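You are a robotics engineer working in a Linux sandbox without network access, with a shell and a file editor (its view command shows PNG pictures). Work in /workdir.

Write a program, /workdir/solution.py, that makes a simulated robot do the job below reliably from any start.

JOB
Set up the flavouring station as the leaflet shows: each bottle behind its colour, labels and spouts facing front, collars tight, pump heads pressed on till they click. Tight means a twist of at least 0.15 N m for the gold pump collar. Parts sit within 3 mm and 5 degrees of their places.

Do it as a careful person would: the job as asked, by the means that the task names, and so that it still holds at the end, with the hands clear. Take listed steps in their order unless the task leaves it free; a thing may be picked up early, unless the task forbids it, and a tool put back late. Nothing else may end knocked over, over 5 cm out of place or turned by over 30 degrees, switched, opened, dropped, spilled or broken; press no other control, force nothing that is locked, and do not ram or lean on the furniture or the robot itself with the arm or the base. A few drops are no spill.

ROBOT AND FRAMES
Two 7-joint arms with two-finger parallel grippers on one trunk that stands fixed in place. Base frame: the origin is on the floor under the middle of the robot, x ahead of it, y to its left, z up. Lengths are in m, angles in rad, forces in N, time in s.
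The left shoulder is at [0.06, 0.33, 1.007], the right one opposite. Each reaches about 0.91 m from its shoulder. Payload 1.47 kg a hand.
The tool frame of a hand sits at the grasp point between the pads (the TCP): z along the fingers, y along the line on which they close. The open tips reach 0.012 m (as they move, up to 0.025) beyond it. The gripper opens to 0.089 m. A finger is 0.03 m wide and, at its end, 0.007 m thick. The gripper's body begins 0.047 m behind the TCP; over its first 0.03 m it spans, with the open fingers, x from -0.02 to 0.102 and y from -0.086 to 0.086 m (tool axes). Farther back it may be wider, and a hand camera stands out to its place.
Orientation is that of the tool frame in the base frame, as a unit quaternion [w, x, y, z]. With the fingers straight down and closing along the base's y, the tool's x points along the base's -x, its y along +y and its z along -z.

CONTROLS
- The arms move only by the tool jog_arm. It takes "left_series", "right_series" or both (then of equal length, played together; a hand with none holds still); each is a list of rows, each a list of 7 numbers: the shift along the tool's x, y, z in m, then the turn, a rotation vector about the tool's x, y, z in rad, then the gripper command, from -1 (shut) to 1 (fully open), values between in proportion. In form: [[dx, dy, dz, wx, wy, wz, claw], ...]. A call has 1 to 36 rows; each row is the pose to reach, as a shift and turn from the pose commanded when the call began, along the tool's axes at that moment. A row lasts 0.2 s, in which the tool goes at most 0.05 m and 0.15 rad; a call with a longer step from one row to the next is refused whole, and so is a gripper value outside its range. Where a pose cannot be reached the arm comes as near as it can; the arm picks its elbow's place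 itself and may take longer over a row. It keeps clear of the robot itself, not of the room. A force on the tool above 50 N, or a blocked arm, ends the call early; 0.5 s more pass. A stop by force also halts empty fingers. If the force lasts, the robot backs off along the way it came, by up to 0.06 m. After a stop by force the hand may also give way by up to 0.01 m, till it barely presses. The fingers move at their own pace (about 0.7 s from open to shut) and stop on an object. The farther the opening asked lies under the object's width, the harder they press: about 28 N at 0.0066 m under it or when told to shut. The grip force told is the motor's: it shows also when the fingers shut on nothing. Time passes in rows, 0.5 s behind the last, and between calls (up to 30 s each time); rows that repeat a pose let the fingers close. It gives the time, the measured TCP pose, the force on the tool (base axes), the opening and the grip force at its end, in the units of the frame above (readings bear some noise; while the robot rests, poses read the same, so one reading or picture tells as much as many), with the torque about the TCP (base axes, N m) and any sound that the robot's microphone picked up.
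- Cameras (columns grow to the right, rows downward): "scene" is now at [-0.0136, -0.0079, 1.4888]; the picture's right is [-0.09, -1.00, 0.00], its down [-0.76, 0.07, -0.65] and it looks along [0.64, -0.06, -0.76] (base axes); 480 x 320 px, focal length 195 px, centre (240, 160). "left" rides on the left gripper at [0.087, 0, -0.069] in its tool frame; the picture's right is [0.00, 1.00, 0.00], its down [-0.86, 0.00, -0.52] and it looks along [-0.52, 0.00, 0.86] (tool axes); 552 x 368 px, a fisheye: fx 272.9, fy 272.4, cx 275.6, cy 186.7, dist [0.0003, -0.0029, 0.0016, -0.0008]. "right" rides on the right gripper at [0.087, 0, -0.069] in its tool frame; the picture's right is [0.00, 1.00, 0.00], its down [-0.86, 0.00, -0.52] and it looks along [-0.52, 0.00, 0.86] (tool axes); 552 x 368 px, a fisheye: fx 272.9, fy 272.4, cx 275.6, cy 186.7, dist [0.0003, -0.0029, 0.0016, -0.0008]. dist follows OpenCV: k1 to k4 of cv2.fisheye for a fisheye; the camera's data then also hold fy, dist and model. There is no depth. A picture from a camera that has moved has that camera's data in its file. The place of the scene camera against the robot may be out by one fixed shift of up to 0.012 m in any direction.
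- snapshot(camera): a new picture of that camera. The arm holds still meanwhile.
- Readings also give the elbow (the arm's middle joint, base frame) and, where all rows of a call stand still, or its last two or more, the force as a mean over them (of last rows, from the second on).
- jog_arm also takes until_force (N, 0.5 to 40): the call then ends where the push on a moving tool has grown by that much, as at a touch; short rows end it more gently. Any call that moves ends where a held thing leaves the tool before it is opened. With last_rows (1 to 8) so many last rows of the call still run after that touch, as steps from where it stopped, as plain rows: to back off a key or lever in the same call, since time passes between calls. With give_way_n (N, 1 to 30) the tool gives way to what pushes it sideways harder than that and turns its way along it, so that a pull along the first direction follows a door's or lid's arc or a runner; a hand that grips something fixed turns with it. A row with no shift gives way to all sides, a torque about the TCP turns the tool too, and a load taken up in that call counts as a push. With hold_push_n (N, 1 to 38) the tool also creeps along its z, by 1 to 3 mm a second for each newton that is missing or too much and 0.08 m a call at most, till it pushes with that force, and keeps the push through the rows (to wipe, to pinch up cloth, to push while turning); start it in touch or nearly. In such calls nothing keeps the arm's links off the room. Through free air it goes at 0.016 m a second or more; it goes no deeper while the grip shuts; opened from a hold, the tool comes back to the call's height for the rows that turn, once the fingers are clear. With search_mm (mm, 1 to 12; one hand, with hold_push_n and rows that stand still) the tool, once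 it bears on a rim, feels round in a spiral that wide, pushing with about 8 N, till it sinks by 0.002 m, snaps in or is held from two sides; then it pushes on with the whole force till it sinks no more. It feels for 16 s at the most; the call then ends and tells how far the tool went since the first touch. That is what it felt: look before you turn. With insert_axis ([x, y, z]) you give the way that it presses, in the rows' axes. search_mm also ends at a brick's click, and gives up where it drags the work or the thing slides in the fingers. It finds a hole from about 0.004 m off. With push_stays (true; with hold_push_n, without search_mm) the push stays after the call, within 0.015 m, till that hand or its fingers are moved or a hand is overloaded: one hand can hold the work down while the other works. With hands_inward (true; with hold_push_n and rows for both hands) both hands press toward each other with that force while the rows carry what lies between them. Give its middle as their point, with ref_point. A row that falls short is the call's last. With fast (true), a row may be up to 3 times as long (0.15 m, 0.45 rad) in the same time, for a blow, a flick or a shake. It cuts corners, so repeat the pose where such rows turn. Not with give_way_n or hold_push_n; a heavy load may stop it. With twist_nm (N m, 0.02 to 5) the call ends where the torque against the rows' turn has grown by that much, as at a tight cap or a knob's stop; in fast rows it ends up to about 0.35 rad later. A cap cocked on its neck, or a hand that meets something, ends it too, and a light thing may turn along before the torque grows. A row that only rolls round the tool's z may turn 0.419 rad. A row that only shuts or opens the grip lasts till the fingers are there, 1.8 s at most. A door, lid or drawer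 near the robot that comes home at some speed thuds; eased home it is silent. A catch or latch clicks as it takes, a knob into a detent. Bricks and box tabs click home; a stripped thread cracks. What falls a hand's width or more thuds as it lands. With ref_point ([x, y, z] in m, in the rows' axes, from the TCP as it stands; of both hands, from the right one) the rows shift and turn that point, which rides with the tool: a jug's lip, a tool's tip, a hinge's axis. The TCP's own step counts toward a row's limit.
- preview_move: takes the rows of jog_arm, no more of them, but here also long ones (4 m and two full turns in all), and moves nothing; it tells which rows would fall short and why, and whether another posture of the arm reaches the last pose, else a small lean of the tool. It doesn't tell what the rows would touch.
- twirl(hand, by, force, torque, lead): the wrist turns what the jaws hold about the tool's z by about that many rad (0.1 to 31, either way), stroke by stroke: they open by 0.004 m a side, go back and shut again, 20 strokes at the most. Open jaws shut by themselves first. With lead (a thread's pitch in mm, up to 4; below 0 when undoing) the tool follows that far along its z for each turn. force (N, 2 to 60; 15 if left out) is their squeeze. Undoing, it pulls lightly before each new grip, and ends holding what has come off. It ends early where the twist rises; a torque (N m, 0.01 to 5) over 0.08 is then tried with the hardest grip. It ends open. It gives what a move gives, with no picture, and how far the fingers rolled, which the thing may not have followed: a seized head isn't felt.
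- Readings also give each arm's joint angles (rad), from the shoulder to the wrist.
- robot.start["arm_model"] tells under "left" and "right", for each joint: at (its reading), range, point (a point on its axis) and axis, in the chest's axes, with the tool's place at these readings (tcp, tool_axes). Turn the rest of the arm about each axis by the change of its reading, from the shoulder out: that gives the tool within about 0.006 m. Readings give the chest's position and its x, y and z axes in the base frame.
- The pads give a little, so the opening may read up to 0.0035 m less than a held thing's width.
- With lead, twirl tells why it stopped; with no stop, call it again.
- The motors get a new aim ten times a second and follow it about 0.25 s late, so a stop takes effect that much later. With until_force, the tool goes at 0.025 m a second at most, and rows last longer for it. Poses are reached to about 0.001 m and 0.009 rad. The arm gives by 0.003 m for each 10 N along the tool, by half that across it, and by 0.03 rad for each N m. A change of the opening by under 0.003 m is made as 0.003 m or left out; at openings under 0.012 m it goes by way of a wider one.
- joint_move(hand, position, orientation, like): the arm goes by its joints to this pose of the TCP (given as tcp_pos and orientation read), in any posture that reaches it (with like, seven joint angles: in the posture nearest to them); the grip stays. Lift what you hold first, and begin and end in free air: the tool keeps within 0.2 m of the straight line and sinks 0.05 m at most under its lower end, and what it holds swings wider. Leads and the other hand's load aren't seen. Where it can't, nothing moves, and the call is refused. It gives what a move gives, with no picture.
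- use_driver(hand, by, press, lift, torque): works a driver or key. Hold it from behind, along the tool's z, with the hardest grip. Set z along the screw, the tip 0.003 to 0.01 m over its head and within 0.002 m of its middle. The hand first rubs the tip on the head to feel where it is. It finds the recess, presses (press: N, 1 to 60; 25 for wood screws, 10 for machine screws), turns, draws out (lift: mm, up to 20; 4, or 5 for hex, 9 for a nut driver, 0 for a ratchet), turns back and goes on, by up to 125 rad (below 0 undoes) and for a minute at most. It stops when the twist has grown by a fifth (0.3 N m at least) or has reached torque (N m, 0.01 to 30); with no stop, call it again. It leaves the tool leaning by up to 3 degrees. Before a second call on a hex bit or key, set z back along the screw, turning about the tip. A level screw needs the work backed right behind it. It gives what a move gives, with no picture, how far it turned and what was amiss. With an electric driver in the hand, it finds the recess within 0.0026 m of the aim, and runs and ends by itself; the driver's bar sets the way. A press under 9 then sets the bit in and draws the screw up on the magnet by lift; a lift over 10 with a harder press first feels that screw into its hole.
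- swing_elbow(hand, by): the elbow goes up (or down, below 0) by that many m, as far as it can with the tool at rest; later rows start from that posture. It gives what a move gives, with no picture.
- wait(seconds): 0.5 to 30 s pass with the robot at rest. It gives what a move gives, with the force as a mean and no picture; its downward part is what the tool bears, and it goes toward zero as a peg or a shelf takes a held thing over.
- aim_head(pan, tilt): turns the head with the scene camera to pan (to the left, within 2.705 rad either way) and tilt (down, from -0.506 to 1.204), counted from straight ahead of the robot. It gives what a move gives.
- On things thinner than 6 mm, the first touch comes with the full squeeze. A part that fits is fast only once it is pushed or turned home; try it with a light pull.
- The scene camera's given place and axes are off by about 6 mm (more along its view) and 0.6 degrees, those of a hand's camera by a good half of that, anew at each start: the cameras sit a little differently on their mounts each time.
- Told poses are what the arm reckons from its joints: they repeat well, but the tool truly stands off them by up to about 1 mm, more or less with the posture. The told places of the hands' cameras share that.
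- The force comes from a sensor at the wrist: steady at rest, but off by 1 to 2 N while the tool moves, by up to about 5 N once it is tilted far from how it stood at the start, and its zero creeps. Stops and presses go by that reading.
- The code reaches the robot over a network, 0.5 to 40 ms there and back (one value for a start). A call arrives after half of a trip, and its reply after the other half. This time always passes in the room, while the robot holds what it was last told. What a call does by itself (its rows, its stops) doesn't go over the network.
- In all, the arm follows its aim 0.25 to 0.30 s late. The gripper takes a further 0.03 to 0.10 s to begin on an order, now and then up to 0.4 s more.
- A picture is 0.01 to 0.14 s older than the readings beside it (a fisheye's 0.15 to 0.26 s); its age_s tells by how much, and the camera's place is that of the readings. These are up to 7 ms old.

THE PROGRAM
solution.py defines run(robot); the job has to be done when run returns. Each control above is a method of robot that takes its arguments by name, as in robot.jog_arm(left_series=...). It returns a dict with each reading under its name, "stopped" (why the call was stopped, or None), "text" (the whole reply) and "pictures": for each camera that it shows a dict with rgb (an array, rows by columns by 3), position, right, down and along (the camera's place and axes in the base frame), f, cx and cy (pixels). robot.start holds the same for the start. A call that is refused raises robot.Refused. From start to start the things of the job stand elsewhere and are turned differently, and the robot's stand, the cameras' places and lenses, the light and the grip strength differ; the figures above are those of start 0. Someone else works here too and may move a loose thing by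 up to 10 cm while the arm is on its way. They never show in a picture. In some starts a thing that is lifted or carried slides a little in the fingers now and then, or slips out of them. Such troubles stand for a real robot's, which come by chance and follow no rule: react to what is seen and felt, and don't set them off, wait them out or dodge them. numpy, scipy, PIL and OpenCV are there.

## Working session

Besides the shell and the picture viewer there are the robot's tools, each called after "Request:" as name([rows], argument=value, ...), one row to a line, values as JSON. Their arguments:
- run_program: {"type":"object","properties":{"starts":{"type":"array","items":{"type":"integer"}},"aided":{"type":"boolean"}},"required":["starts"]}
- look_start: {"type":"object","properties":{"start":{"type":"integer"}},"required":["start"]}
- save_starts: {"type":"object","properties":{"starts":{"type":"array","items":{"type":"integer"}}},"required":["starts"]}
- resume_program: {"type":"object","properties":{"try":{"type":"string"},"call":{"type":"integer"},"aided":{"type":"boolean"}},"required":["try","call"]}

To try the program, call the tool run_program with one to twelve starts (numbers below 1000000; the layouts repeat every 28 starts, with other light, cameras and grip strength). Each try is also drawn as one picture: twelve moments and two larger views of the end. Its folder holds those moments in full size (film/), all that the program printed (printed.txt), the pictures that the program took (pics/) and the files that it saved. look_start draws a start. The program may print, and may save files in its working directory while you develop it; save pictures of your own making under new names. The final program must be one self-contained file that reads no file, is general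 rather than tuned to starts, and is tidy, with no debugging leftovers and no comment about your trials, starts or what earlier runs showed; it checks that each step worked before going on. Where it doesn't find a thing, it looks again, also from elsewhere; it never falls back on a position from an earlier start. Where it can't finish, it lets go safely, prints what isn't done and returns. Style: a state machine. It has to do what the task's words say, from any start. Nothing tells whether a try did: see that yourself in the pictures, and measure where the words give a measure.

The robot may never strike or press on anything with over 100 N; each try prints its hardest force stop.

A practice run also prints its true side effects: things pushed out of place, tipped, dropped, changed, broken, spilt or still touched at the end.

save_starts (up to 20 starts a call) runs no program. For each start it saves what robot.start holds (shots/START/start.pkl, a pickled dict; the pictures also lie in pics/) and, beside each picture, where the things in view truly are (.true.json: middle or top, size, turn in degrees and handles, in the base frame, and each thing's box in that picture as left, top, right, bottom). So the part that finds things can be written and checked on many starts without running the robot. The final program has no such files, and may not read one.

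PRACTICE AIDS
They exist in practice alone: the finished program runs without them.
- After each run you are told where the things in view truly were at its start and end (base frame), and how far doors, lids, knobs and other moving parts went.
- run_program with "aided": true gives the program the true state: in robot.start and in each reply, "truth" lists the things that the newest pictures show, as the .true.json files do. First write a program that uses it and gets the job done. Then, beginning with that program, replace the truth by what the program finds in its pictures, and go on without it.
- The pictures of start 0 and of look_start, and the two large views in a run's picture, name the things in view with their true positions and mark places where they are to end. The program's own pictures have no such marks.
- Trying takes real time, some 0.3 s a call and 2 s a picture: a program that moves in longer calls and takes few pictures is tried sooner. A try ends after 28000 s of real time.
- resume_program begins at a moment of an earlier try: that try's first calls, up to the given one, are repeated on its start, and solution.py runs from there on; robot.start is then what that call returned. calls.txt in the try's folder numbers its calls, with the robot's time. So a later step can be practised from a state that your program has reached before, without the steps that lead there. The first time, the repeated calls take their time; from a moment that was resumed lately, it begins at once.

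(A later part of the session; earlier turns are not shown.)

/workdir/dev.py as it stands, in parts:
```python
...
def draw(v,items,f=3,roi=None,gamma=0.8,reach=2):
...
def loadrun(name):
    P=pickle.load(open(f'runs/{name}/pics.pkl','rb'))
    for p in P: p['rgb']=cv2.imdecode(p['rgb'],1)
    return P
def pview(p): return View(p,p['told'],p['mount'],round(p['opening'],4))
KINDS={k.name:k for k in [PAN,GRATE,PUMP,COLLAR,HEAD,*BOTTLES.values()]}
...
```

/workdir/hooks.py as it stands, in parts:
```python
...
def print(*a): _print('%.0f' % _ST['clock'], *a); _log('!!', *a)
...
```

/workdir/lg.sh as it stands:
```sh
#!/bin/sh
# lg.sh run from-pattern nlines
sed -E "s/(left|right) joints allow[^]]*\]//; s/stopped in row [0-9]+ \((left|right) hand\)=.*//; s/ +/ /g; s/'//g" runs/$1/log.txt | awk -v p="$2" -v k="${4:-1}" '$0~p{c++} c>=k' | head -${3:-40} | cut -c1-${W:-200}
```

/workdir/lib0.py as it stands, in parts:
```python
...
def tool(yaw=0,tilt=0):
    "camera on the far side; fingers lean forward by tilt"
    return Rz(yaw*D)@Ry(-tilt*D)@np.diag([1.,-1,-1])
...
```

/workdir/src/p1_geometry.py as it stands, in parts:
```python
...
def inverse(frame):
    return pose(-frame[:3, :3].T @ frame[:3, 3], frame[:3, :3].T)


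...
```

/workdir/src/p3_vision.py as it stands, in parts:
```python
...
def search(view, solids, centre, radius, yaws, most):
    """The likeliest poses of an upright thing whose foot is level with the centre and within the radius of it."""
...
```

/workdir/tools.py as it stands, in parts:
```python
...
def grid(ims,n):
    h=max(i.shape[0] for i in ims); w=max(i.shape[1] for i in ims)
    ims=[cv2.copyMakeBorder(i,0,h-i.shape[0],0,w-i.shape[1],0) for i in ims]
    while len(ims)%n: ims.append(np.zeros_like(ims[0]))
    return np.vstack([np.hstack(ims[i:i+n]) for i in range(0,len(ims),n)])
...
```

```bash
cd /workdir && ls -la runs/01[56]*/pics.pkl | awk '{print $5/1e6,$9}'; for r in 7 53 12 3 47 44 38 41 32 33 48 54; do echo "== $r"; grep -E "^TUCK|^  hold|^  carried|placed (drip|grate)|height" runs/016_start$r/log.txt | awk '/bottle/{exit} {print}' | sed -E 's/ +/ /g' | head -14 | cut -c1-110 | paste -sd'|' | cut -c1-900; done
```

```text
20.4342 runs/015_start12/pics.pkl
17.6501 runs/015_start3/pics.pkl
16.8419 runs/015_start47/pics.pkl
5.48596 runs/015_start53/pics.pkl
9.95493 runs/015_start7/pics.pkl
23.7692 runs/016_start12/pics.pkl
21.8865 runs/016_start3/pics.pkl
20.5092 runs/016_start32/pics.pkl
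25.8479 runs/016_start33/pics.pkl
22.2608 runs/016_start41/pics.pkl
10.7033 runs/016_start54/pics.pkl
23.8837 runs/016_start7/pics.pkl
== 7
 carried [-0.3 0.9 1.5] dyaw -0.1 tilt 0.2/1|TUCK ('drip pan', None)| hold0 [0.6 1.3 2.7] dyaw -0.0 tilt 8.1/9| hold [-0.4 1.2 -3.8] dyaw 0.1 tilt 7.9/9| height -0.1| carried [ 1.1 0.8 -2. ] dyaw 0.0 tilt 0.3/0|TUCK ('drip pan', None)| hold0 [ 0.7 0.5 -1.8] dyaw -0.1 tilt 8.1/8| hold [ 0.3 0.6 -4.5] dyaw -0.1 tilt 8.1/8| height 0.4| carried [ 0.1 -4.2 -5.1] dyaw -0.1 tilt 0.1/0|TUCK ('drip pan', None)| hold0 [-1. -4.2 -5.2] dyaw 0.2 tilt 8.2/8| hold [-0.8 -4.2 -4.3] dyaw 0.2 tilt 7.9/8
== 53
 carried [-0.1 1.5 1. ] dyaw 0.2 tilt 0.1/0|TUCK ('drip pan', None)| hold0 [-0.4 1.8 1.2] dyaw 0.3 tilt 8.3/9| hold [-1.4 1.6 -5.4] dyaw 0.3 tilt 8.4/9| height -1.2| placed drip pan [-3.1 0.5 -3. ] dyaw 0.0 tilt 0.0/7 seen [ 3.5 -1.4 -0.8] [-0. -5.5 -0.1]| carried [-0.8 -0.6 0.4] dyaw 0.9 tilt 0.1/1|TUCK ('grate', None)| hold0 [-0.3 -0.1 -0.2] dyaw 0.2 tilt 8.5/8| hold [-0.2 -0.4 1.5] dyaw -0.2 tilt 8.0/8| hold0 [-0.2 -0.9 1. ] dyaw -0.8 tilt 8.4/12| hold [-0.5 -1. 1.1] dyaw -0.6 tilt 11.7/12| height -0.4| placed grate [-1.3 -1.6 2.5] dyaw 0.1 tilt 0.0/0 seen [ 2.2 1.3 -2. ] [-0. 0.2 0. ]
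== 12
 carried [ 0.3 -0.3 0.1] dyaw 0.1 tilt 0.2/0|TUCK ('drip pan', None)| hold0 [ 0.4 0.5 -0.4] dyaw -0.8 tilt 8.5/9| hold [-0.6 1.1 -7.2] dyaw -0.8 tilt 8.6/9| height -0.6| placed drip pan [-3.1 -1.5 -3.4] dyaw -0.0 tilt 0.0/7 seen [ 3.7 -0.8 0.2] [ 0. -4.3 0.1]| carried [-0.3 -0.3 0.4] dyaw 180.0 tilt 0.1/0|TUCK ('grate', None)| hold0 [-0.1 0.1 -0.2] dyaw -179.7 tilt 8.5/9| hold [-1.4 0.3 1.1] dyaw -179.6 tilt 8.8/9| hold0 [ 0.2 -0.6 0.2] dyaw 179.1 tilt 7.9/13| hold [-1.2 -0.3 1. ] dyaw 179.7 tilt 13.3/13| hold0 [-2.1 0.4 0.7] dyaw 179.8 tilt 8.2/5| hold [-1.9 0.5 1.1] dyaw 179.8 tilt 4.9/5
== 3
 carried [ 0.4 -0. 0.4] dyaw -0.2 tilt 0.2/1|TUCK ('drip pan', None)| hold0 [0. 0.5 0.7] dyaw 0.0 tilt 8.2/9| hold [-1.2 -0.5 -7.2] dyaw -0.1 tilt 7.8/9| carried [ 0.2 2.8 -0.2] dyaw 0.0 tilt 0.2/0|TUCK ('drip pan', None)| hold0 [ 0.1 3.2 -0.3] dyaw -0.8 tilt 8.2/8| hold [-1. 2.9 -8.2] dyaw -0.7 tilt 8.0/8| height -1.0| placed drip pan [-3.4 0.8 -6.3] dyaw -0.1 tilt 0.0/0 seen [ 2.6 -2.6 1.9] [ 0. -0.2 -0.2]| carried [ 0.6 -0.7 -1.1] dyaw -0.1 tilt 0.2/0|TUCK ('grate', None)| hold0 [ 0.6 -1.2 -1.2] dyaw -0.1 tilt 8.2/8| hold [ 0.5 -1.8 0.1] dyaw -1.0 tilt 8.7/8
== 47
 carried [ 0.1 -0.5 1.7] dyaw -0.6 tilt 0.1/1|TUCK ('drip pan', None)| hold0 [ 0.5 -0.4 1.4] dyaw -0.5 tilt 8.3/9| hold [-0.7 -0.6 -6.6] dyaw -0.3 tilt 8.2/9| height -0.5| carried [0.7 2. 2.9] dyaw 0.4 tilt 0.1/1|TUCK ('drip pan', None)| hold0 [0.9 2.1 3.3] dyaw 0.2 tilt 8.3/10| hold [1. 2.3 3.8] dyaw -0.2 tilt 9.1/10| hold0 [0.8 2.5 4. ] dyaw 0.1 tilt 8.4/9| hold [0.3 3.5 0.4] dyaw 0.2 tilt 8.2/9| height -0.5| placed drip pan [-1.2 0. -0. ] dyaw 0.3 tilt 0.0/0 seen [-1.2 0.3 -0.2] [0.1 0.1 0. ]| carried [-0. 0.2 0.3] dyaw -0.6 tilt 0.1/1
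== 44
 carried [0.6 1.3 0.9] dyaw 0.1 tilt 0.2/0|TUCK ('drip pan', None)| hold0 [-0.2 1.2 1.4] dyaw 0.1 tilt 8.6/9| hold [-0.5 1.2 0.1] dyaw 0.1 tilt 8.1/9| height 0.2| placed drip pan [-1.4 -0.7 -0.7] dyaw -0.0 tilt 0.0/0 seen [ 0.2 0.8 -0.3] [ 0.2 -0.1 -0.5]| carried [-5.5 -0.6 3.5] dyaw -179.1 tilt 0.0/1|TUCK ('grate', None)| hold0 [-5.2 -0.3 4.8] dyaw -179.1 tilt 8.6/10| hold [-4.8 -0.3 2.2] dyaw -179.6 tilt 9.4/10| height 0.2| placed grate [-1.4 -0.5 1.8] dyaw -179.9 tilt 0.0/0 seen [ 2.6 -0.8 -2.1] [ 0.1 0.6 -0.1]| carried [-1.1 -0.7 0.1] dyaw 0.3 tilt 0.3/0| hold0 [-0.9 0.4 -0.6] dyaw -0.2 tilt 0.5/1
== 38
 carried [0.2 0.3 1.3] dyaw 0.1 tilt 0.2/0|TUCK ('drip pan', None)| hold0 [0.4 0.4 1. ] dyaw 0.2 tilt 8.2/9| hold [0.7 0.7 3.9] dyaw 0.5 tilt 8.7/9| hold0 [0.4 0.8 3.8] dyaw 0.4 tilt 8.1/8| hold [-0.1 1. -0.2] dyaw 0.4 tilt 8.2/8| height 0.1| placed drip pan [-2.8 -1.1 0.1] dyaw 0.1 tilt 0.0/0 seen [ 0.9 0.8 -2.6] [ 0.2 -0. -0.1]| carried [-1. -0.2 0.3] dyaw 0.0 tilt 0.3/0|TUCK ('grate', None)| hold0 [-1.1 -0.3 -0. ] dyaw -0.2 tilt 8.2/8| hold [-1.9 -0.3 1.4] dyaw -0.1 tilt 8.8/8| height -1.2| placed grate [-1.9 -1.4 2.6] dyaw -0.2 tilt 0.0/0 seen [ 2.9 1.5 -2.5] [0.1 0.1 0.1]
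== 41
 carried [ 0.1 -0.9 1.5] dyaw 0.2 tilt 0.1/0|TUCK ('drip pan', None)| hold0 [ 0.8 -1.3 1.6] dyaw -0.8 tilt 8.2/9| hold [ 0.1 -1.4 -2.6] dyaw -0.9 tilt 8.2/9| carried [-0.7 -0.8 0.5] dyaw 0.0 tilt 0.1/0|TUCK ('drip pan', None)| hold0 [-0.4 -1. 0.3] dyaw -0.1 tilt 8.6/9| hold [-1.3 -0.8 -5.7] dyaw -0.2 tilt 8.5/9| height 0.3| placed drip pan [-3.7 2. -5.9] dyaw 0.1 tilt 0.0/0 seen [ 3.5 -2.7 2. ] [-0. 0.2 -0.1]| carried [-0.6 0.5 1. ] dyaw -179.8 tilt 0.3/0|TUCK ('grate', None)| hold0 [-0.8 0.1 1.2] dyaw -179.7 tilt 8.3/8| hold [-1.5 -0.1 2.2] dyaw -179.8 tilt 7.9/8
== 32
 carried [ 0.7 -6.5 1. ] dyaw 0.1 tilt 0.1/1|TUCK ('drip pan', None)| hold0 [ 0.8 -6.9 0.8] dyaw -0.9 tilt 8.6/10| hold [ 0.3 -7. -2.5] dyaw -1.2 tilt 8.6/10| hold0 [-0.5 -6.8 -4.1] dyaw 0.1 tilt 8.4/8| hold [-0.6 -7. -5.2] dyaw -0.3 tilt 8.2/8| height 0.8| carried [ 0. 1.7 -3.1] dyaw 0.1 tilt 0.2/1|TUCK ('drip pan', None)| hold0 [-0.9 1.9 -3.1] dyaw 0.9 tilt 8.2/9| hold [-1.3 1.9 -5.6] dyaw 0.5 tilt 8.4/9| height 0.5| carried [-0.3 3.3 -3.8] dyaw 0.1 tilt 0.0/0|TUCK ('drip pan', None)
== 33
 carried [0.2 0.6 1.1] dyaw -0.2 tilt 0.1/0|TUCK ('drip pan', None)| hold0 [0.7 1.2 1.1] dyaw -0.1 tilt 8.3/9| hold [-0.5 3.1 -6.6] dyaw -0.1 tilt 8.2/9| height -1.8| placed drip pan [-1.8 0.4 -2.6] dyaw -0.1 tilt 0.0/7 seen [ 2.9 -1. -0.3] [ 0.2 -4.6 -0.1]| carried [-0.3 -0.2 0.5] dyaw -0.0 tilt 0.1/0|TUCK ('grate', None)| hold0 [0.4 0.6 0.6] dyaw -0.0 tilt 8.3/9| hold [-0.9 0.2 2.1] dyaw -0.4 tilt 8.6/9| hold0 [-0.5 0.2 1.7] dyaw 2.3 tilt 8.3/13| hold [-1.1 0. 1.8] dyaw 0.1 tilt 13.0/13| hold0 [-1.1 -0.1 2. ] dyaw 0.0 tilt 8.5/7| hold [-1.1 -0.1 2.1] dyaw -0.1 tilt 7.2/7
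== 48
 carried [-0.8 0.2 0.1] dyaw -0.1 tilt 0.0/0|TUCK ('drip pan', None)| hold0 [-0.6 0.6 0.4] dyaw -0.0 tilt 8.5/9| hold [-1.5 0.4 -5.8] dyaw -0.0 tilt 8.3/9| height -0.0| carried [-0. -2.5 -3.4] dyaw -0.1 tilt 0.2/0|TUCK ('drip pan', None)| hold0 [-0.3 -2.6 -3.2] dyaw -0.2 tilt 8.3/8| hold [-0.8 -2.5 -6.5] dyaw -0.2 tilt 8.3/8| height 0.5| carried [-1.2 0.1 -3.4] dyaw -0.1 tilt 0.1/0|TUCK ('drip pan', None)| hold0 [-1.3 -0.4 -3.7] dyaw 0.3 tilt 8.4/8| hold [-1.6 -0.5 -6.4] dyaw 0.2 tilt 8.2/8
== 54
 carried [-0.5 0.7 0.3] dyaw -0.1 tilt 0.0/0|TUCK ('drip pan', None)| hold0 [-1. 0.6 0.2] dyaw -0.1 tilt 8.6/9| hold [-1.8 0.5 -5.1] dyaw -0.3 tilt 8.4/9| height -1.1| placed drip pan [-2.2 -2. -0.9] dyaw -0.1 tilt 0.0/0 seen [ 1.9 0.1 -3.2] [ 0.4 -0.3 -0.4]| carried [-1.3 -0. -0.6] dyaw 0.1 tilt 0.2/0|TUCK ('grate', None)| hold0 [-1.8 -0.4 -0. ] dyaw -0.3 tilt 8.1/8| hold [-1.5 -0.7 2.2] dyaw -0.3 tilt 8.3/8| height 0.9| placed grate [-2.6 -0.6 1.6] dyaw 0.0 tilt 0.0/0 seen [ 3.6 -0.2 -2.8] [-0.1 -0.3 -0.1]| carried [ 0.4 -2.2 -0.6] dyaw -0.2 tilt 0.1/0| hold0 [-0.3 -2.3 -0.4] dyaw -0.2 tilt 0.2/0
```

```bash
cd /workdir && cat > t21.py <<'EOF'
from dev import *
import sys
P=loadrun(sys.argv[1]); ims=[]
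for i in map(int,sys.argv[2:]):
    p=P[i]; v=pview(p); items=[]
    if p['in_hand'] is not None:
        k=KINDS[p['part'][0]]; C=inverse(v.camera)
        items=[(k.held or k.solids,C@v.tool@p['in_hand'],[])]
    ims.append(draw(v,items,f=2,gamma=.6)[::1,::1]); print(i,p['tag'],p['part'] and p['part'][0])
cv2.imwrite('v/a.png',cv2.resize(grid(ims,2),None,fx=.7,fy=.7,interpolation=cv2.INTER_AREA))
EOF
grep -E "pic |^[A-Z_]+ " runs/016_start33/log.txt | head -44 | awk '{printf "%s ",($2=="pic")?$3:$1}'; python3 t21.py 016_start33 13 14 20 21
```

```text
FIND_STAND 0 CALIBRATE 1 2 3 4 5 6 7 8 CHOOSE 9 LOCATE 10 CLOSE_IN 11 GRASP 12 BRING 13 TUCK 14 RELEASE VERIFY 15 CHOOSE 16 LOCATE 17 CLOSE_IN 18 GRASP 19 BRING 20 TUCK 21 22 23 RECOVER CHOOSE LOCATE 24 13 bring drip pan
14 see_hold drip pan
20 bring grate
21 see_hold grate
```

View /workdir/v/a.png

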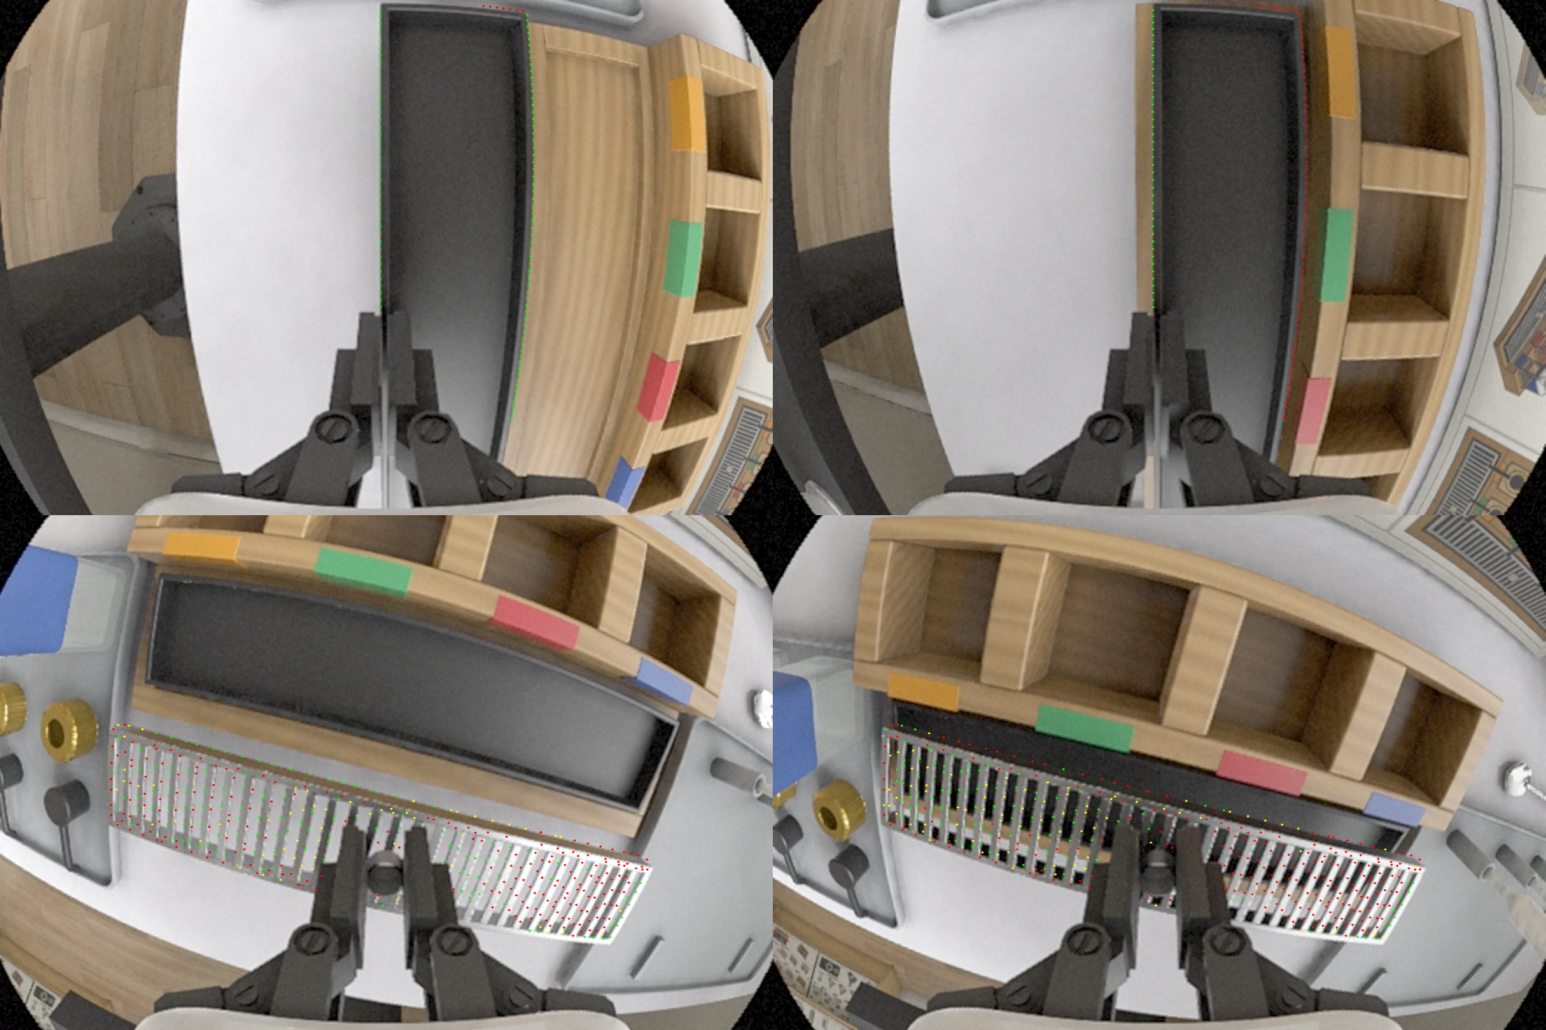

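```bash
cd /workdir && W=165 ./lg.sh 016_start44 'LOCATE .*head' 62 | sed -E 's/ J \[[^]]*\]//'
```

```text
LOCATE (head, orange)
 #1111 1702.0 join l n=0 [529.6 329.5 909.6] F [ 0. 0. -1.5] T -0.04 -0.10 -0.01 op 88.4 
 #1112 1704.0 join l n=0 [510.8 401.3 837.9] F [ 0.1 0.2 -1.5] T -0.07 -0.07 -0.03 op 88.4 
 #1113 1705.1 join l n=0 [510.8 401. 826. ] F [ 0. 0.2 -1.4] T -0.06 -0.06 -0.02 op 88.4 
 #1114 1706.4 jog_ l n=2 [510.7 401. 826.1] F [ 0. 0.2 -1.5] T -0.08 -0.07 -0.02 op 38.3 
 #1115 pic 124
 share 0.92
 part head [-1. 0.1 0. ] dyaw -0.2 tilt 0.0/0 left tilt 30 yaw -10
CLOSE_IN (head, orange)
 #1116 1708.7 join l n=0 [541.8 396.4 821.8] F [-0.1 0. -1.5] T -0.04 -0.11 0.00 op 38.3 
 #1117 1710.1 join l n=0 [571.8 393. 816.9] F [-0.1 0.2 -1.6] T -0.06 -0.14 -0.02 op 38.3 
 #1118 pic 125
 share 0.75
 seen [-1.5 0.9 -0.3] dyaw -0.5 tilt 0.0/0
GRASP (head, orange)
 #1119 1711.3 jog_ l n=3 [571.8 393.3 813.3] F [ 0.1 0. -1.3] T -0.04 -0.08 -0.01 op 38.3 
 #1120 1713.3 jog_ l n=7 {until_force: 6} [571.7 393.3 786.8] F [ 0.3 -0.5 -1.3] T 0.01 -0.06 0.02 op 38.3 
 #1121 1714.6 jog_ l n=2 [571.7 393.7 786.8] F [ 0.2 0. -1.4] T -0.04 -0.09 0.00 op 24.1 
 #1122 1716.4 jog_ l n=6 [571.3 393.2 811.9] F [ 0.2 0. -1.4] T -0.05 -0.07 -0.02 op 24.1 
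 #1123 pic 126
 lifted [-0.7 0. -0.1] dyaw -1.6 tilt 0.3/0
BRING (head, orange)
 #1124 1717.3 join l n=0 [571.2 393.3 824.5] F [ 0.1 0. -1.5] T -0.05 -0.09 -0.02 op 24.1 
 #1125 1718.5 join l n=0 [597.3 309.1 861.2] F [ 0.3 0.2 -0.6] T -0.08 -0.01 -0.05 op 24.1 
 #1126 1719.7 join l n=0 [622.7 225. 897.1] F [ 0.1 0.1 -1.6] T -0.05 -0.10 -0.02 op 24.1 
 #1127 1720.8 join l n=0 [648.1 139.9 933.4] F [ 0.2 -0.1 -1.3] T -0.04 -0.04 -0.02 op 24.1 
 #1128 1721.9 join l n=0 [674.4 55.8 970.8] F [ 0.1 -0.2 -1.2] T -0.02 -0.07 0.01 op 24.1 
 #1129 pic 127
 share 0.86
 stand [-0.2 0.3 -0.6] dyaw 0.2 tilt 0.0/0
 carried [-0.6 1. -0.2] dyaw -0.9 tilt 0.2/0
 #1130 1723.1 join l n=0 [734.2 56.1 971.2] F [ 0.3 0. -1.1] T -0.03 -0.05 -0.01 op 24.1 
 #1131 pic 128
 share 0.84
 target [ 1.4 -1.1 8. ] [0.8 0.3 7.3] dyaw -27.8 tilt 0.0/0
INSERT (head, orange)
 #1132 1725.2 jog_ l n=7 [775.3 55.4 968.8] F [ 0. 0.1 -1.3] T -0.05 -0.08 -0.01 op 24.1 
 #1133 pic 129
 share 0.68
 share 0.97
 hold0 [-0.7 0.6 -0.2] dyaw -1.0 tilt 0.1/0
 hold [-1.9 0.1 0.1] dyaw 0.6 tilt 4.7/0
 #1134 1726.5 jog_ l n=3 [774.4 55.3 969.4] F [ 0.3 -0.1 -1.4] T -0.04 -0.08 -0.01 op 24.1 
 #1135 1727.4 jog_ l n=2 [774.5 55.3 969.4] F [ 0.2 0. -1.2] T -0.06 -0.07 -0.01 op 24.1 
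 #1136 1728.4 jog_ l n=2 [774.6 55.5 969.4] F [ 0.2 -0.1 -1.4] T -0.05 -0.09 -0.01 op 24.1 
 #1137 1731.4 jog_ l n=13 {until_force: 3.5} [775.1 55.2 957. ] F [-0.2 0.2 -0.4] T -0.06 -0.07 -0.02 op 24.1 stopped in row 
 height 2.6
PRESS (head, orange)
 #1138 1736.0 jog_ l n=20 {until_force: 26} [776. 54.9 956.5] F [-2.5 1. 16. ] T -0.05 -0.05 -0.02 op 24.1 
 #1139 1741.6 jog_ l n=23 {until_force: 33} [780.4 54.6 951.2] F [-0.5 0.5 1.3] T -0.07 -0.09 -0.02 op 23.5 stopped in row 23 (lef
 #1140 1747.4 jog_ l n=26 {until_force: 40} [782.3 54.3 951.5] F [-4.9 3.6 23.1] T -0.09 0.05 -0.05 op 23.5 stops so far=1
!! press: the head does not click
RECOVER (head, orange)
 #1141 1749.1 jog_ l n=2 [782.8 54.1 950.9] F [ 0.1 0.1 -1.4] T -0.07 -0.12 -0.02 op 38.3 stops so far=1
 #1142 1750.7 jog_ l n=5 [782.1 54.3 974.1] F [ 0.1 0.1 -1.3] T -0.07 -0.10 -0.02 op 38.3 stops so far=1
CHOOSE (head, orange)
LOCATE (head, orange)
 #1143 1751.8 join l n=0 [782. 54.4 980.4] F [ 0.1 0.1 -1.6] T -0.07 -0.12 -0.02 op 38.3 stops so far=1
 #1144 1753.9 join l n=0 [ 691.9 135. 1005.8] F [ 0.1 0.1 -1.4] T -0.05 -0.10 -0.02 op 38.3 stops so far=1
 #1145 1755.0 join l n=0 [ 601.9 216.5 1030. ] F [ 0.3 0. -1.4] T -0.03 -0.04 -0.01 op 38.3 stops so far=1
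 #1146 1756.2 join l n=0 [ 510.4 298.1 1055.1] F [ 0.4 0.1 -1.2] T -0.03 -0.03 -0.01 op 38.3 stops so far=1
 #1147 1757.2 join l n=0 [ 419.6 379.7 1079.1] F [ 0.2 0.1 -1.1] T -0.04 -0.03 -0.02 op 38.3 stops so far=1
```

```bash
cd /workdir && W=185 ./lg.sh 016_start38 'BRING .*head, red' 42 | sed -E 's/ J \[[^]]*\]//'; echo; for r in 016_start53 016_start47 016_start48 016_start38 016_start44 015_start0 015_start29 015_start43; do echo $r; grep -E "^INSERT|^PRESS|^  height|until_force': (26|33|40)" runs/$r/log.txt | awk '/INSERT .*head/{p=1} p' | sed -E 's/ J \[[^]]*\]//; s/ +/ /g; s/stopped in row.*(snap)/\1/' | grep -vE "PRESS|INSERT" | cut -c1-140; done
```

```text
BRING (head, red)
 #1016 1608.4 join l n=0 [584.2 394.8 826.3] F [ 0.1 -0.7 -1.2] T 0.08 -0.07 0.07 op 23.9 
 #1017 1610.7 join l n=0 [584.9 234.8 898.8] F [ 0.1 -0.4 -0.8] T 0.05 -0.04 0.04 op 23.9 
 #1018 1612.2 join l n=0 [584.5 73.3 971.8] F [ 0. -0.2 -0.9] T 0.03 -0.06 0.03 op 23.9 
 #1019 1613.3 join l n=0 [674.2 73.4 971.9] F [ 0. -0.6 -0.6] T 0.07 -0.04 0.06 op 23.9 
 #1020 pic 119
 share 0.98
 stand [-0.7 0.2 0.2] dyaw -0.1 tilt 0.0/0
 carried [-101.1 -132. 23.9] dyaw 0.8 tilt 0.3/1
 #1021 1614.8 join l n=0 [734.2 73.9 971.8] F [ 0.2 -0.4 -0.8] T 0.05 -0.02 0.04 op 23.9 
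 #1022 pic 120
 share 0.88
 target [0.6 0.2 8. ] [-0.1 0.4 8.1] dyaw -20.1 tilt 0.0/0
INSERT (head, red)
 #1023 1616.8 jog_ l n=7 [774.4 74.4 969.3] F [ 0.1 -0.4 -1. ] T 0.05 -0.06 0.06 op 23.9 
 #1024 1617.8 jog_ l n=2 [774.7 73.4 970.4] F [ 0. -0.5 -0.9] T 0.06 -0.07 0.06 op 23.9 
 #1025 pic 121
 share 0.63
 share 0.96
 hold0 [ -0.6 -132. 22.4] dyaw 0.9 tilt 0.2/1
 hold [ -1.4 -132.1 24.1] dyaw -0.0 tilt 3.7/1
 #1026 1619.0 jog_ l n=3 [773.8 74. 968.9] F [ 0.1 -0.6 -0.8] T 0.07 -0.04 0.06 op 23.9 
 #1027 1620.0 jog_ l n=2 [774.1 73. 969.2] F [ 0. -0.3 -1. ] T 0.05 -0.07 0.04 op 23.9 
 #1028 1622.9 jog_ l n=13 {until_force: 3.5} [774.1 72.9 956.9] F [-0.3 -0.4 -0.2] T 0.06 -0.06 0.05 op 23.9 stopped in row 
 height 2.5
PRESS (head, red)
 #1029 1627.5 jog_ l n=20 {until_force: 26} [775.7 72.4 956.2] F [-2.7 1.1 16.3] T 0.06 -0.05 0.06 op 23.9 
 #1030 1632.7 jog_ l n=23 {until_force: 33} [777.5 71.4 942.1] F [-2.9 1. 24.3] T 0.09 -0.06 0.06 op 23.7 
 #1031 1639.1 jog_ l n=27 {until_force: 40} [778.7 71.9 928.3] F [-1.4 -0.2 1.6] T 0.06 -0.04 0.07 op 23.7 stopped in row 27 (left hand): the arm was 
!! press: the head does not click
RECOVER (head, red)
 #1032 1640.3 jog_ l n=2 [779.1 71.7 927.6] F [-1. -0.8 0.2] T 0.08 -0.08 0.06 op 38.5 stops so far=1
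 #1033 1641.8 jog_ l n=5 [779.1 71.2 977.1] F [ 0.1 -0.6 -1.1] T 0.08 -0.08 0.06 op 38.5 stops so far=1
CHOOSE (head, red)
LOCATE (head, red)
 #1034 1643.2 join l n=0 [778.6 72.4 981. ] F [ 0.2 -0.6 -1. ] T 0.08 -0.07 0.06 op 38.5 stops so far=1
 #1035 1644.4 join l n=0 [714. 91.4 994. ] F [ 0. -0.5 -0.5] T 0.07 -0.02 0.04 op 38.5 stops so far=1
 #1036 1645.4 jog_ l n=2 [714. 91.4 993.5] F [ 0. -0.5 -0.5] T 0.07 -0.03 0.04 op 38.5 stops so far=1
 #1037 pic 122
 share 0.34
 part head [ -0.8 -131.6 7.1] dyaw 0.9 tilt 0.0/0 left tilt 30 yaw -15
CLOSE_IN (head, red)

016_start53
 height 1.2
 #881 1441.1 jog_ l n=20 {'until_force': 26} [678.6 102.8 950.2] F [-2.7 1.7 16.2] T 0.14 0.06 0.05 op 24.1 left joints allow a turn about t
 #882 1446.2 jog_ l n=23 {'until_force': 33} [679.1 102.6 935.7] F [-4.3 2. 24.9] T 0.20 0.17 0.02 op 23.5 snap left joints allow a turn abo
 height 1.4
 #911 1484.9 jog_ l n=20 {'until_force': 26} [677.1 36.9 951.4] F [-2.4 1.1 15.2] T 0.15 0.03 0.06 op 24.1 left joints allow a turn about th
 #912 1490.0 jog_ l n=23 {'until_force': 33} [679. 36.5 942.4] F [-4.1 3. 29.4] T 0.29 -0.02 0.01 op 23.5 snap left joints allow a turn abou
 height 0.3
 #940 1529.5 jog_ l n=20 {'until_force': 26} [677. -28.4 946.7] F [-2.2 1.6 10.9] T 0.20 0.12 0.07 op 23.5 snap left joints allow a turn abo
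 height 1.8
 #974 1573.8 jog_ r n=20 {'until_force': 26} [677.7 -94.7 952.2] F [-3.4 -0.8 16.2] T -0.03 0.01 -0.01 op 23.5 right joints allow a turn abo
 #975 1578.9 jog_ r n=23 {'until_force': 33} [681.2 -94.2 944.2] F [-5.2 -2.8 30.6] T -0.07 -0.04 0.07 op 23.5 snap right joints allow a tur
016_start47
 height 1.3
 #1151 1800.6 jog_ l n=20 {'until_force': 26} [777. 54. 952.1] F [-2.4 3.3 16.1] T -0.04 0.27 -0.04 op 24.0 left joints allow a turn about t
 #1152 1805.8 jog_ l n=23 {'until_force': 33} [778.8 54.1 945.7] F [-3.7 4.4 29.1] T 0.05 0.20 -0.04 op 24.0 snap left joints allow a turn a
 height 0.7
 #1186 1851.3 jog_ l n=20 {'until_force': 26} [774.2 -10.2 952.8] F [-2. 1.7 15.5] T -0.05 0.22 -0.07 op 23.7 left joints allow a turn about
 #1187 1856.5 jog_ l n=23 {'until_force': 33} [776.6 -10.6 946.9] F [-3.7 3.9 28.7] T -0.03 0.20 -0.10 op 23.7 snap left joints allow a turn
 height 1.7
 #1222 1903.9 jog_ l n=20 {'until_force': 26} [768.1 -76.2 951.8] F [-0.6 3.4 15.1] T 0.00 0.23 -0.10 op 24.0 left joints allow a turn about
 #1223 1909.1 jog_ l n=23 {'until_force': 33} [769.5 -76.3 946.8] F [-3.9 6.2 29.5] T 0.09 0.14 -0.11 op 24.0 snap left joints allow a turn 
 height 2.1
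 #1258 1955.4 jog_ r n=20 {'until_force': 26} [ 773.5 -145. 952.7] F [-5.1 -1.1 15.7] T -0.01 -0.28 -0.02 op 23.7 right joints allow a turn 
 #1259 1960.6 jog_ r n=23 {'until_force': 33} [ 774.9 -145.1 945.6] F [-7.5 -2.1 29.2] T 0.04 -0.19 0.02 op 23.7 snap right joints allow a t
016_start48
 height 0.4
 #1317 2042.8 jog_ l n=20 {'until_force': 26} [725.5 104.6 950.3] F [-1.3 2.6 16.5] T 0.03 0.19 -0.02 op 24.1 left joints allow a turn about
 #1318 2048.0 jog_ l n=23 {'until_force': 33} [725.5 104.2 933.7] F [-2.2 3. 21.5] T 0.07 0.17 -0.10 op 23.5 snap left joints allow a turn a
 height 0.9
 #1348 2086.9 jog_ l n=20 {'until_force': 26} [724.4 38.9 945.6] F [-1.2 2.2 12. ] T 0.06 0.31 -0.02 op 24.1 snap left joints allow a turn a
 height 0.0
 #1377 2125.4 jog_ l n=20 {'until_force': 26} [724.1 -25.3 949.2] F [-1. 1.7 14.3] T -0.02 0.22 -0.04 op 23.5 left joints allow a turn about
 #1378 2130.6 jog_ l n=23 {'until_force': 33} [726.1 -26.1 944.8] F [-4.5 4.3 29.8] T 0.10 0.16 -0.10 op 23.5 snap left joints allow a turn 
 height -0.4
 #1410 2173.2 jog_ l n=20 {'until_force': 26} [720.2 -91. 949.4] F [-0.7 2.3 13.8] T 0.01 0.16 -0.06 op 24.1 left joints allow a turn about 
 #1411 2178.3 jog_ l n=23 {'until_force': 33} [722.4 -91.3 945. ] F [-3.9 6. 29.4] T 0.17 0.02 -0.05 op 24.1 snap left joints allow a turn a
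016_start38
 height 0.0
 #967 1542.6 jog_ l n=20 {'until_force': 26} [777.1 203.7 946.8] F [-1.9 0.6 11. ] T 0.10 0.03 0.05 op 23.9 snap left joints allow a turn ab
 height 1.1
 #995 1580.3 jog_ l n=20 {'until_force': 26} [776.7 137.4 951.6] F [-2.3 1.3 14.2] T 0.11 -0.02 0.05 op 23.9 left joints allow a turn about 
 #996 1585.5 jog_ l n=23 {'until_force': 33} [778.8 137.2 946.2] F [-6.9 3.3 30.7] T 0.24 0.05 0.07 op 23.9 snap left joints allow a turn ab
 height 2.5
 #1029 1627.5 jog_ l n=20 {'until_force': 26} [775.7 72.4 956.2] F [-2.7 1.1 16.3] T 0.06 -0.05 0.06 op 23.9 left joints allow a turn about 
 #1030 1632.7 jog_ l n=23 {'until_force': 33} [777.5 71.4 942.1] F [-2.9 1. 24.3] T 0.09 -0.06 0.06 op 23.7 left joints allow a turn about t
 #1031 1639.1 jog_ l n=27 {'until_force': 40} [778.7 71.9 928.3] F [-1.4 -0.2 1.6] T 0.06 -0.04 0.07 op 23.7 stopped in row 27 (left hand): 
 #1044 1656.5 jog_ l n=20 {'until_force': 26} [776.2 74.5 952.1] F [-1.9 0.4 14.1] T 0.00 -0.06 0.05 op 23.9 left joints allow a turn about 
 #1045 1662.2 jog_ l n=23 {'until_force': 33} [780.3 72.9 949.3] F [-0.5 -0.4 2. ] T 0.07 -0.07 0.06 op 23.7 stopped in row 23 (left hand): 
 #1046 1668.2 jog_ l n=27 {'until_force': 40} [782.9 72.5 948. ] F [-5.2 2.5 22.5] T 0.03 -0.19 0.04 op 23.9 left joints allow a turn about 
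016_start44
 height 2.6
 #1138 1736.0 jog_ l n=20 {'until_force': 26} [776. 54.9 956.5] F [-2.5 1. 16. ] T -0.05 -0.05 -0.02 op 24.1 left joints allow a turn about 
 #1139 1741.6 jog_ l n=23 {'until_force': 33} [780.4 54.6 951.2] F [-0.5 0.5 1.3] T -0.07 -0.09 -0.02 op 23.5 stopped in row 23 (left hand):
 #1140 1747.4 jog_ l n=26 {'until_force': 40} [782.3 54.3 951.5] F [-4.9 3.6 23.1] T -0.09 0.05 -0.05 op 23.5 left joints allow a turn about
015_start0
 height 0.6
 #1019 1631.9 jog_ l n=20 {'until_force': 26} [677.4 4.5 950.3] F [-2.6 1.7 16.4] T 0.13 0.08 0.03 op 23.7 left joints allow a turn about th
 #1020 1637.1 jog_ l n=23 {'until_force': 33} [679.7 4.2 942.5] F [-4.9 3.6 30.8] T 0.16 0.07 -0.07 op 23.7 snap left joints allow a turn ab
 height 0.8
 #1048 1672.9 jog_ l n=20 {'until_force': 26} [677.5 -61.8 947.1] F [-1.9 1.8 11.9] T 0.11 0.07 0.00 op 23.7 snap left joints allow a turn a
 height 1.2
 #1082 1717.8 jog_ r n=20 {'until_force': 26} [ 677.5 -128.5 951.8] F [-4.1 -1.7 16.5] T -0.10 -0.02 -0.01 op 23.7 right joints allow a turn
 #1083 1723.0 jog_ r n=23 {'until_force': 33} [ 679.9 -128.2 942.8] F [-4.7 -2. 30.4] T -0.07 -0.07 0.02 op 23.7 snap right joints allow a t
 height 1.7
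 #1131 1790.6 jog_ r n=20 {'until_force': 26} [ 678.3 -195.9 952.2] F [-4.3 0.3 17.2] T -0.02 0.01 -0.02 op 23.7 right joints allow a turn a
 #1132 1795.8 jog_ r n=23 {'until_force': 33} [ 681.4 -195.3 942.7] F [-4. -0.4 29.3] T 0.11 -0.08 0.04 op 23.7 snap right joints allow a tu
015_start29
 height 1.6
 #936 1527.3 jog_ l n=20 {'until_force': 26} [677.3 150.7 950.5] F [-2.8 1.6 17.9] T -0.10 0.09 0.00 op 24.1 left joints allow a turn about 
 #937 1532.5 jog_ l n=23 {'until_force': 33} [678.8 150.4 933.6] F [-2.5 1.2 23. ] T -0.03 0.02 0.00 op 24.1 snap left joints allow a turn a
 height 0.9
 #967 1571.0 jog_ l n=20 {'until_force': 26} [678.9 84.1 950.5] F [-2.4 3.3 17.5] T -0.04 0.15 0.01 op 24.1 left joints allow a turn about t
 #968 1576.2 jog_ l n=23 {'until_force': 33} [679.5 83.8 932.8] F [-3.4 3.5 23.6] T -0.02 0.21 -0.04 op 23.7 snap left joints allow a turn a
 height 0.5
 #997 1614.0 jog_ l n=20 {'until_force': 26} [678.7 18.5 946.4] F [-2.3 1.5 12.8] T -0.05 0.15 0.00 op 23.7 snap left joints allow a turn ab
 height 1.7
 #1026 1653.1 jog_ l n=20 {'until_force': 26} [677.8 -46.9 952.1] F [-2.2 2.7 15.5] T -0.03 0.06 0.00 op 23.7 left joints allow a turn about
 #1027 1658.3 jog_ l n=23 {'until_force': 33} [680. -47.4 944.7] F [-5.4 6.6 29.9] T 0.06 0.03 -0.12 op 23.7 snap left joints allow a turn a
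015_start43
 height 0.8
 #918 1467.7 jog_ l n=20 {'until_force': 26} [725.9 54.6 947.2] F [-2.9 1.5 11.8] T 0.14 0.12 0.00 op 23.9 snap left joints allow a turn abo
 height 2.1
 #952 1513.5 jog_ l n=20 {'until_force': 26} [725.6 -9.8 953. ] F [-4. 0.9 14.3] T 0.06 0.02 0.01 op 23.6 left joints allow a turn about the
 #953 1518.7 jog_ l n=23 {'until_force': 33} [728.1 -10.2 946.4] F [-6.3 3.1 29. ] T 0.19 -0.07 -0.03 op 23.6 snap left joints allow a turn 
 height 1.8
 #986 1561.9 jog_ l n=20 {'until_force': 26} [721. -74. 952.4] F [-3.5 1. 13.5] T 0.03 -0.11 0.02 op 23.9 left joints allow a turn about the
 #987 1567.1 jog_ l n=23 {'until_force': 33} [723.2 -74.7 947.6] F [-5.9 4.5 28.6] T 0.15 -0.26 0.00 op 23.9 snap left joints allow a turn a
 height 1.0
 #1021 1612.7 jog_ r n=20 {'until_force': 26} [ 726.4 -146.5 950.8] F [-1.7 0. 15.6] T 0.00 0.11 0.01 op 23.6 right joints allow a turn abou
 #1022 1617.8 jog_ r n=23 {'until_force': 33} [ 728.4 -146.2 946.3] F [-5.6 -2.1 33.8] T -0.01 0.18 0.06 op 23.6 snap right joints allow a t
```

```bash
cd /workdir && cat > an2.py <<'EOF'
import re,sys,glob,numpy as np
np.set_printoptions(precision=1,suppress=True,linewidth=200)
def vec(l): return np.array(re.search(r'\[([^\]]*)\]',l).group(1).split(),float)
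for f in sum((sorted(glob.glob('runs/%s_*/log.txt'%a)) for a in sys.argv[1:]),[]):
    print(f); base=None; sh=[]
    for l in open(f):
        m=re.match(r"([A-Z_]+) \('([a-z ]+)', '?(\w+)",l)
        if m: st=m.group(1); kind=m.group(2); col=m.group(3); continue
        w=l.split()[0] if l.split() else ''
        if w=='share': sh.append(l.split()[1]); continue
        if 'pic' in l: sh=[]
        if '[' not in l or w not in('lifted','carried','hold0','hold'): continue
        v=vec(l); t=re.search(r'dyaw (\S+) tilt (\S+)/(\S+)',l).groups()
        if np.abs(v).max()>20 : continue
        if w=='lifted': base=v; n=0
        if kind in('drip pan','grate') and w in('hold','hold0'): continue
        if w=='hold' or np.abs(v).max()>2.2 or abs(float(t[1])-float(t[2]))>1.6: print('  ',kind,col,st,w,v,t,sh)
EOF
python3 an2.py 016 | grep -v "drip pan" | cut -c1-130 | awk '/log.txt/{n=0} n++<16'
```

```text
runs/016_start12/log.txt
   grate None BRING carried [ 4.4 -2.1 -0.3] ('-175.7', '0.7', '23') ['0.06', '0.62', '0.12', '0.27']
   grate None BRING carried [ 4.7 -2.3 -0.7] ('-176.3', '0.1', '22') ['0.87']
runs/016_start3/log.txt
runs/016_start32/log.txt
   orange bottle orange GRASP lifted [-1.6  0.9 14.8] ('0.1', '0.1', '0') []
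   orange bottle orange BRING carried [-0.9  0.5 15.5] ('0.1', '0.0', '0') ['0.80']
   orange bottle orange INSERT hold0 [19.1  0.4 12.6] ('0.1', '0.0', '36') ['0.08', '0.38', '0.39', '0.35']
   orange bottle orange INSERT hold0 [19.9  0.4 13.2] ('0.1', '0.1', '37') ['0.11', '0.37', '0.37', '0.35']
runs/016_start33/log.txt
   grate None GRASP lifted [ 3.4 -2.1  0.9] ('0.1', '1.5', '1') []
   grate None BRING carried [ 3.5 -1.7  0.6] ('0.0', '0.1', '0') ['0.78']
runs/016_start38/log.txt
runs/016_start41/log.txt
runs/016_start44/log.txt
   grate None GRASP lifted [-6.1 -0.7 -1.1] ('-179.2', '16.3', '17') []
   grate None BRING carried [-5.5 -0.6  3.5] ('-179.1', '0.0', '1') ['0.81']
   green bottle green INSERT hold [-0.1 -0.6 -9.7] ('0.1', '0.4', '0') ['0.62', '0.73', '0.73', '0.77']
   red bottle red INSERT hold [-1.8  0.4 -6. ] ('0.2', '0.2', '0') ['0.47', '0.75']
   red bottle red INSERT hold0 [-1.2  0.1 -5.4] ('0.2', '0.2', '1') ['0.39', '0.34', '0.42', '0.35']
   red bottle red INSERT hold0 [-1.3  0.  -5.5] ('0.3', '0.1', '0') ['0.44', '0.41', '0.47', '0.48']
   red bottle red INSERT hold0 [-1.2  0.5 -5.7] ('-0.0', '0.1', '0') ['0.79', '0.41', '0.42', '0.42']
   red bottle red INSERT hold0 [-2.1 -0.1 -5.4] ('-0.0', '0.1', '0') ['0.34', '0.74']
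   red bottle red INSERT hold [-1.8  0.  -6.1] ('0.0', '0.4', '0') ['0.34', '0.74']
   red bottle red INSERT hold0 [-0.8  0.5 -6.4] ('0.0', '0.3', '0') ['0.59', '0.64', '0.68', '0.59']
   blue bottle blue INSERT hold [-2.1 -1.2 -9.2] ('0.0', '0.5', '0') ['0.45', '0.84']
   blue bottle blue INSERT hold0 [-2.2 -0.3 -9.4] ('-0.5', '0.2', '0') ['0.85', '0.87', '0.87', '0.87']
   blue bottle blue INSERT hold0 [-2.7 -0.5 -9.7] ('0.0', '0.2', '0') ['0.84', '0.89', '0.88', '0.88']
   blue bottle blue INSERT hold0 [-2.4 -1.2 -9.2] ('0.0', '0.1', '0') ['0.85', '0.85', '0.87', '0.89']
   blue bottle blue INSERT hold0 [-2.2 -0.5 -9.3] ('0.1', '0.2', '0') ['0.95', '0.95', '0.92', '0.87']
runs/016_start47/log.txt
   green bottle green INSERT hold [-0.4  0.3 -1.7] ('-0.6', '0.2', '0') ['0.49', '0.69']
   red bottle red INSERT hold [-1.7 -0.2 -5.2] ('-0.6', '0.8', '0') ['0.41', '0.89']
   red bottle red INSERT hold0 [-1.8 -0.1 -5.6] ('-0.5', '0.2', '1') ['0.83', '0.44', '0.44', '0.12']
   red bottle red INSERT hold0 [-1.7 -0.1 -4.9] ('-0.5', '0.5', '1') ['0.39', '0.39', '0.40', '0.52']
   red bottle red INSERT hold0 [-1.4 -0.6 -5.7] ('-0.6', '0.2', '1') ['0.45', '0.45', '0.45', '0.16']
   red bottle red INSERT hold0 [-2.5 -0.6 -5.1] ('-0.5', '0.2', '1') ['0.45', '0.45', '0.44', '0.43']
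   red bottle red INSERT hold0 [-2.2 -0.6 -5.2] ('-0.5', '0.1', '1') ['0.67', '0.63', '0.76', '0.35']
   blue bottle blue INSERT hold [-0.7  0.5 -6.6] ('0.4', '1.9', '0') ['0.65', '0.79', '0.86']
   collar green INSERT hold [-0.5  0.2  2.7] ('20.1', '2.7', '0') ['0.79', '0.96']
   collar red INSERT hold [-0.7  0.2  2.5] ('9.5', '0.8', '0') ['0.66', '0.83']
   head orange INSERT hold [-1.8  0.3  1.2] ('0.3', '3.4', '0') ['0.70', '0.96']
runs/016_start48/log.txt
   blue bottle blue INSERT hold [-0.2  0.  -3.3] ('-0.2', '2.0', '0') ['0.48', '0.67']
   collar orange INSERT hold [-0.7  0.8 -0.4] ('29.9', '2.5', '0') ['0.53', '0.72']
runs/016_start53/log.txt
   orange bottle orange INSERT hold [-1.5 -1.  -4.7] ('0.1', '0.8', '0') ['0.59', '0.71', '0.71', '0.74']
   blue bottle blue INSERT hold [-0.7 -0.2 -3.3] ('0.3', '1.7', '0') ['0.64', '0.90']
runs/016_start54/log.txt
   orange bottle orange INSERT hold0 [-0.3 -2.3 -0.4] ('-0.2', '0.2', '0') ['0.56', '0.65', '0.66', '0.58']
runs/016_start7/log.txt
```

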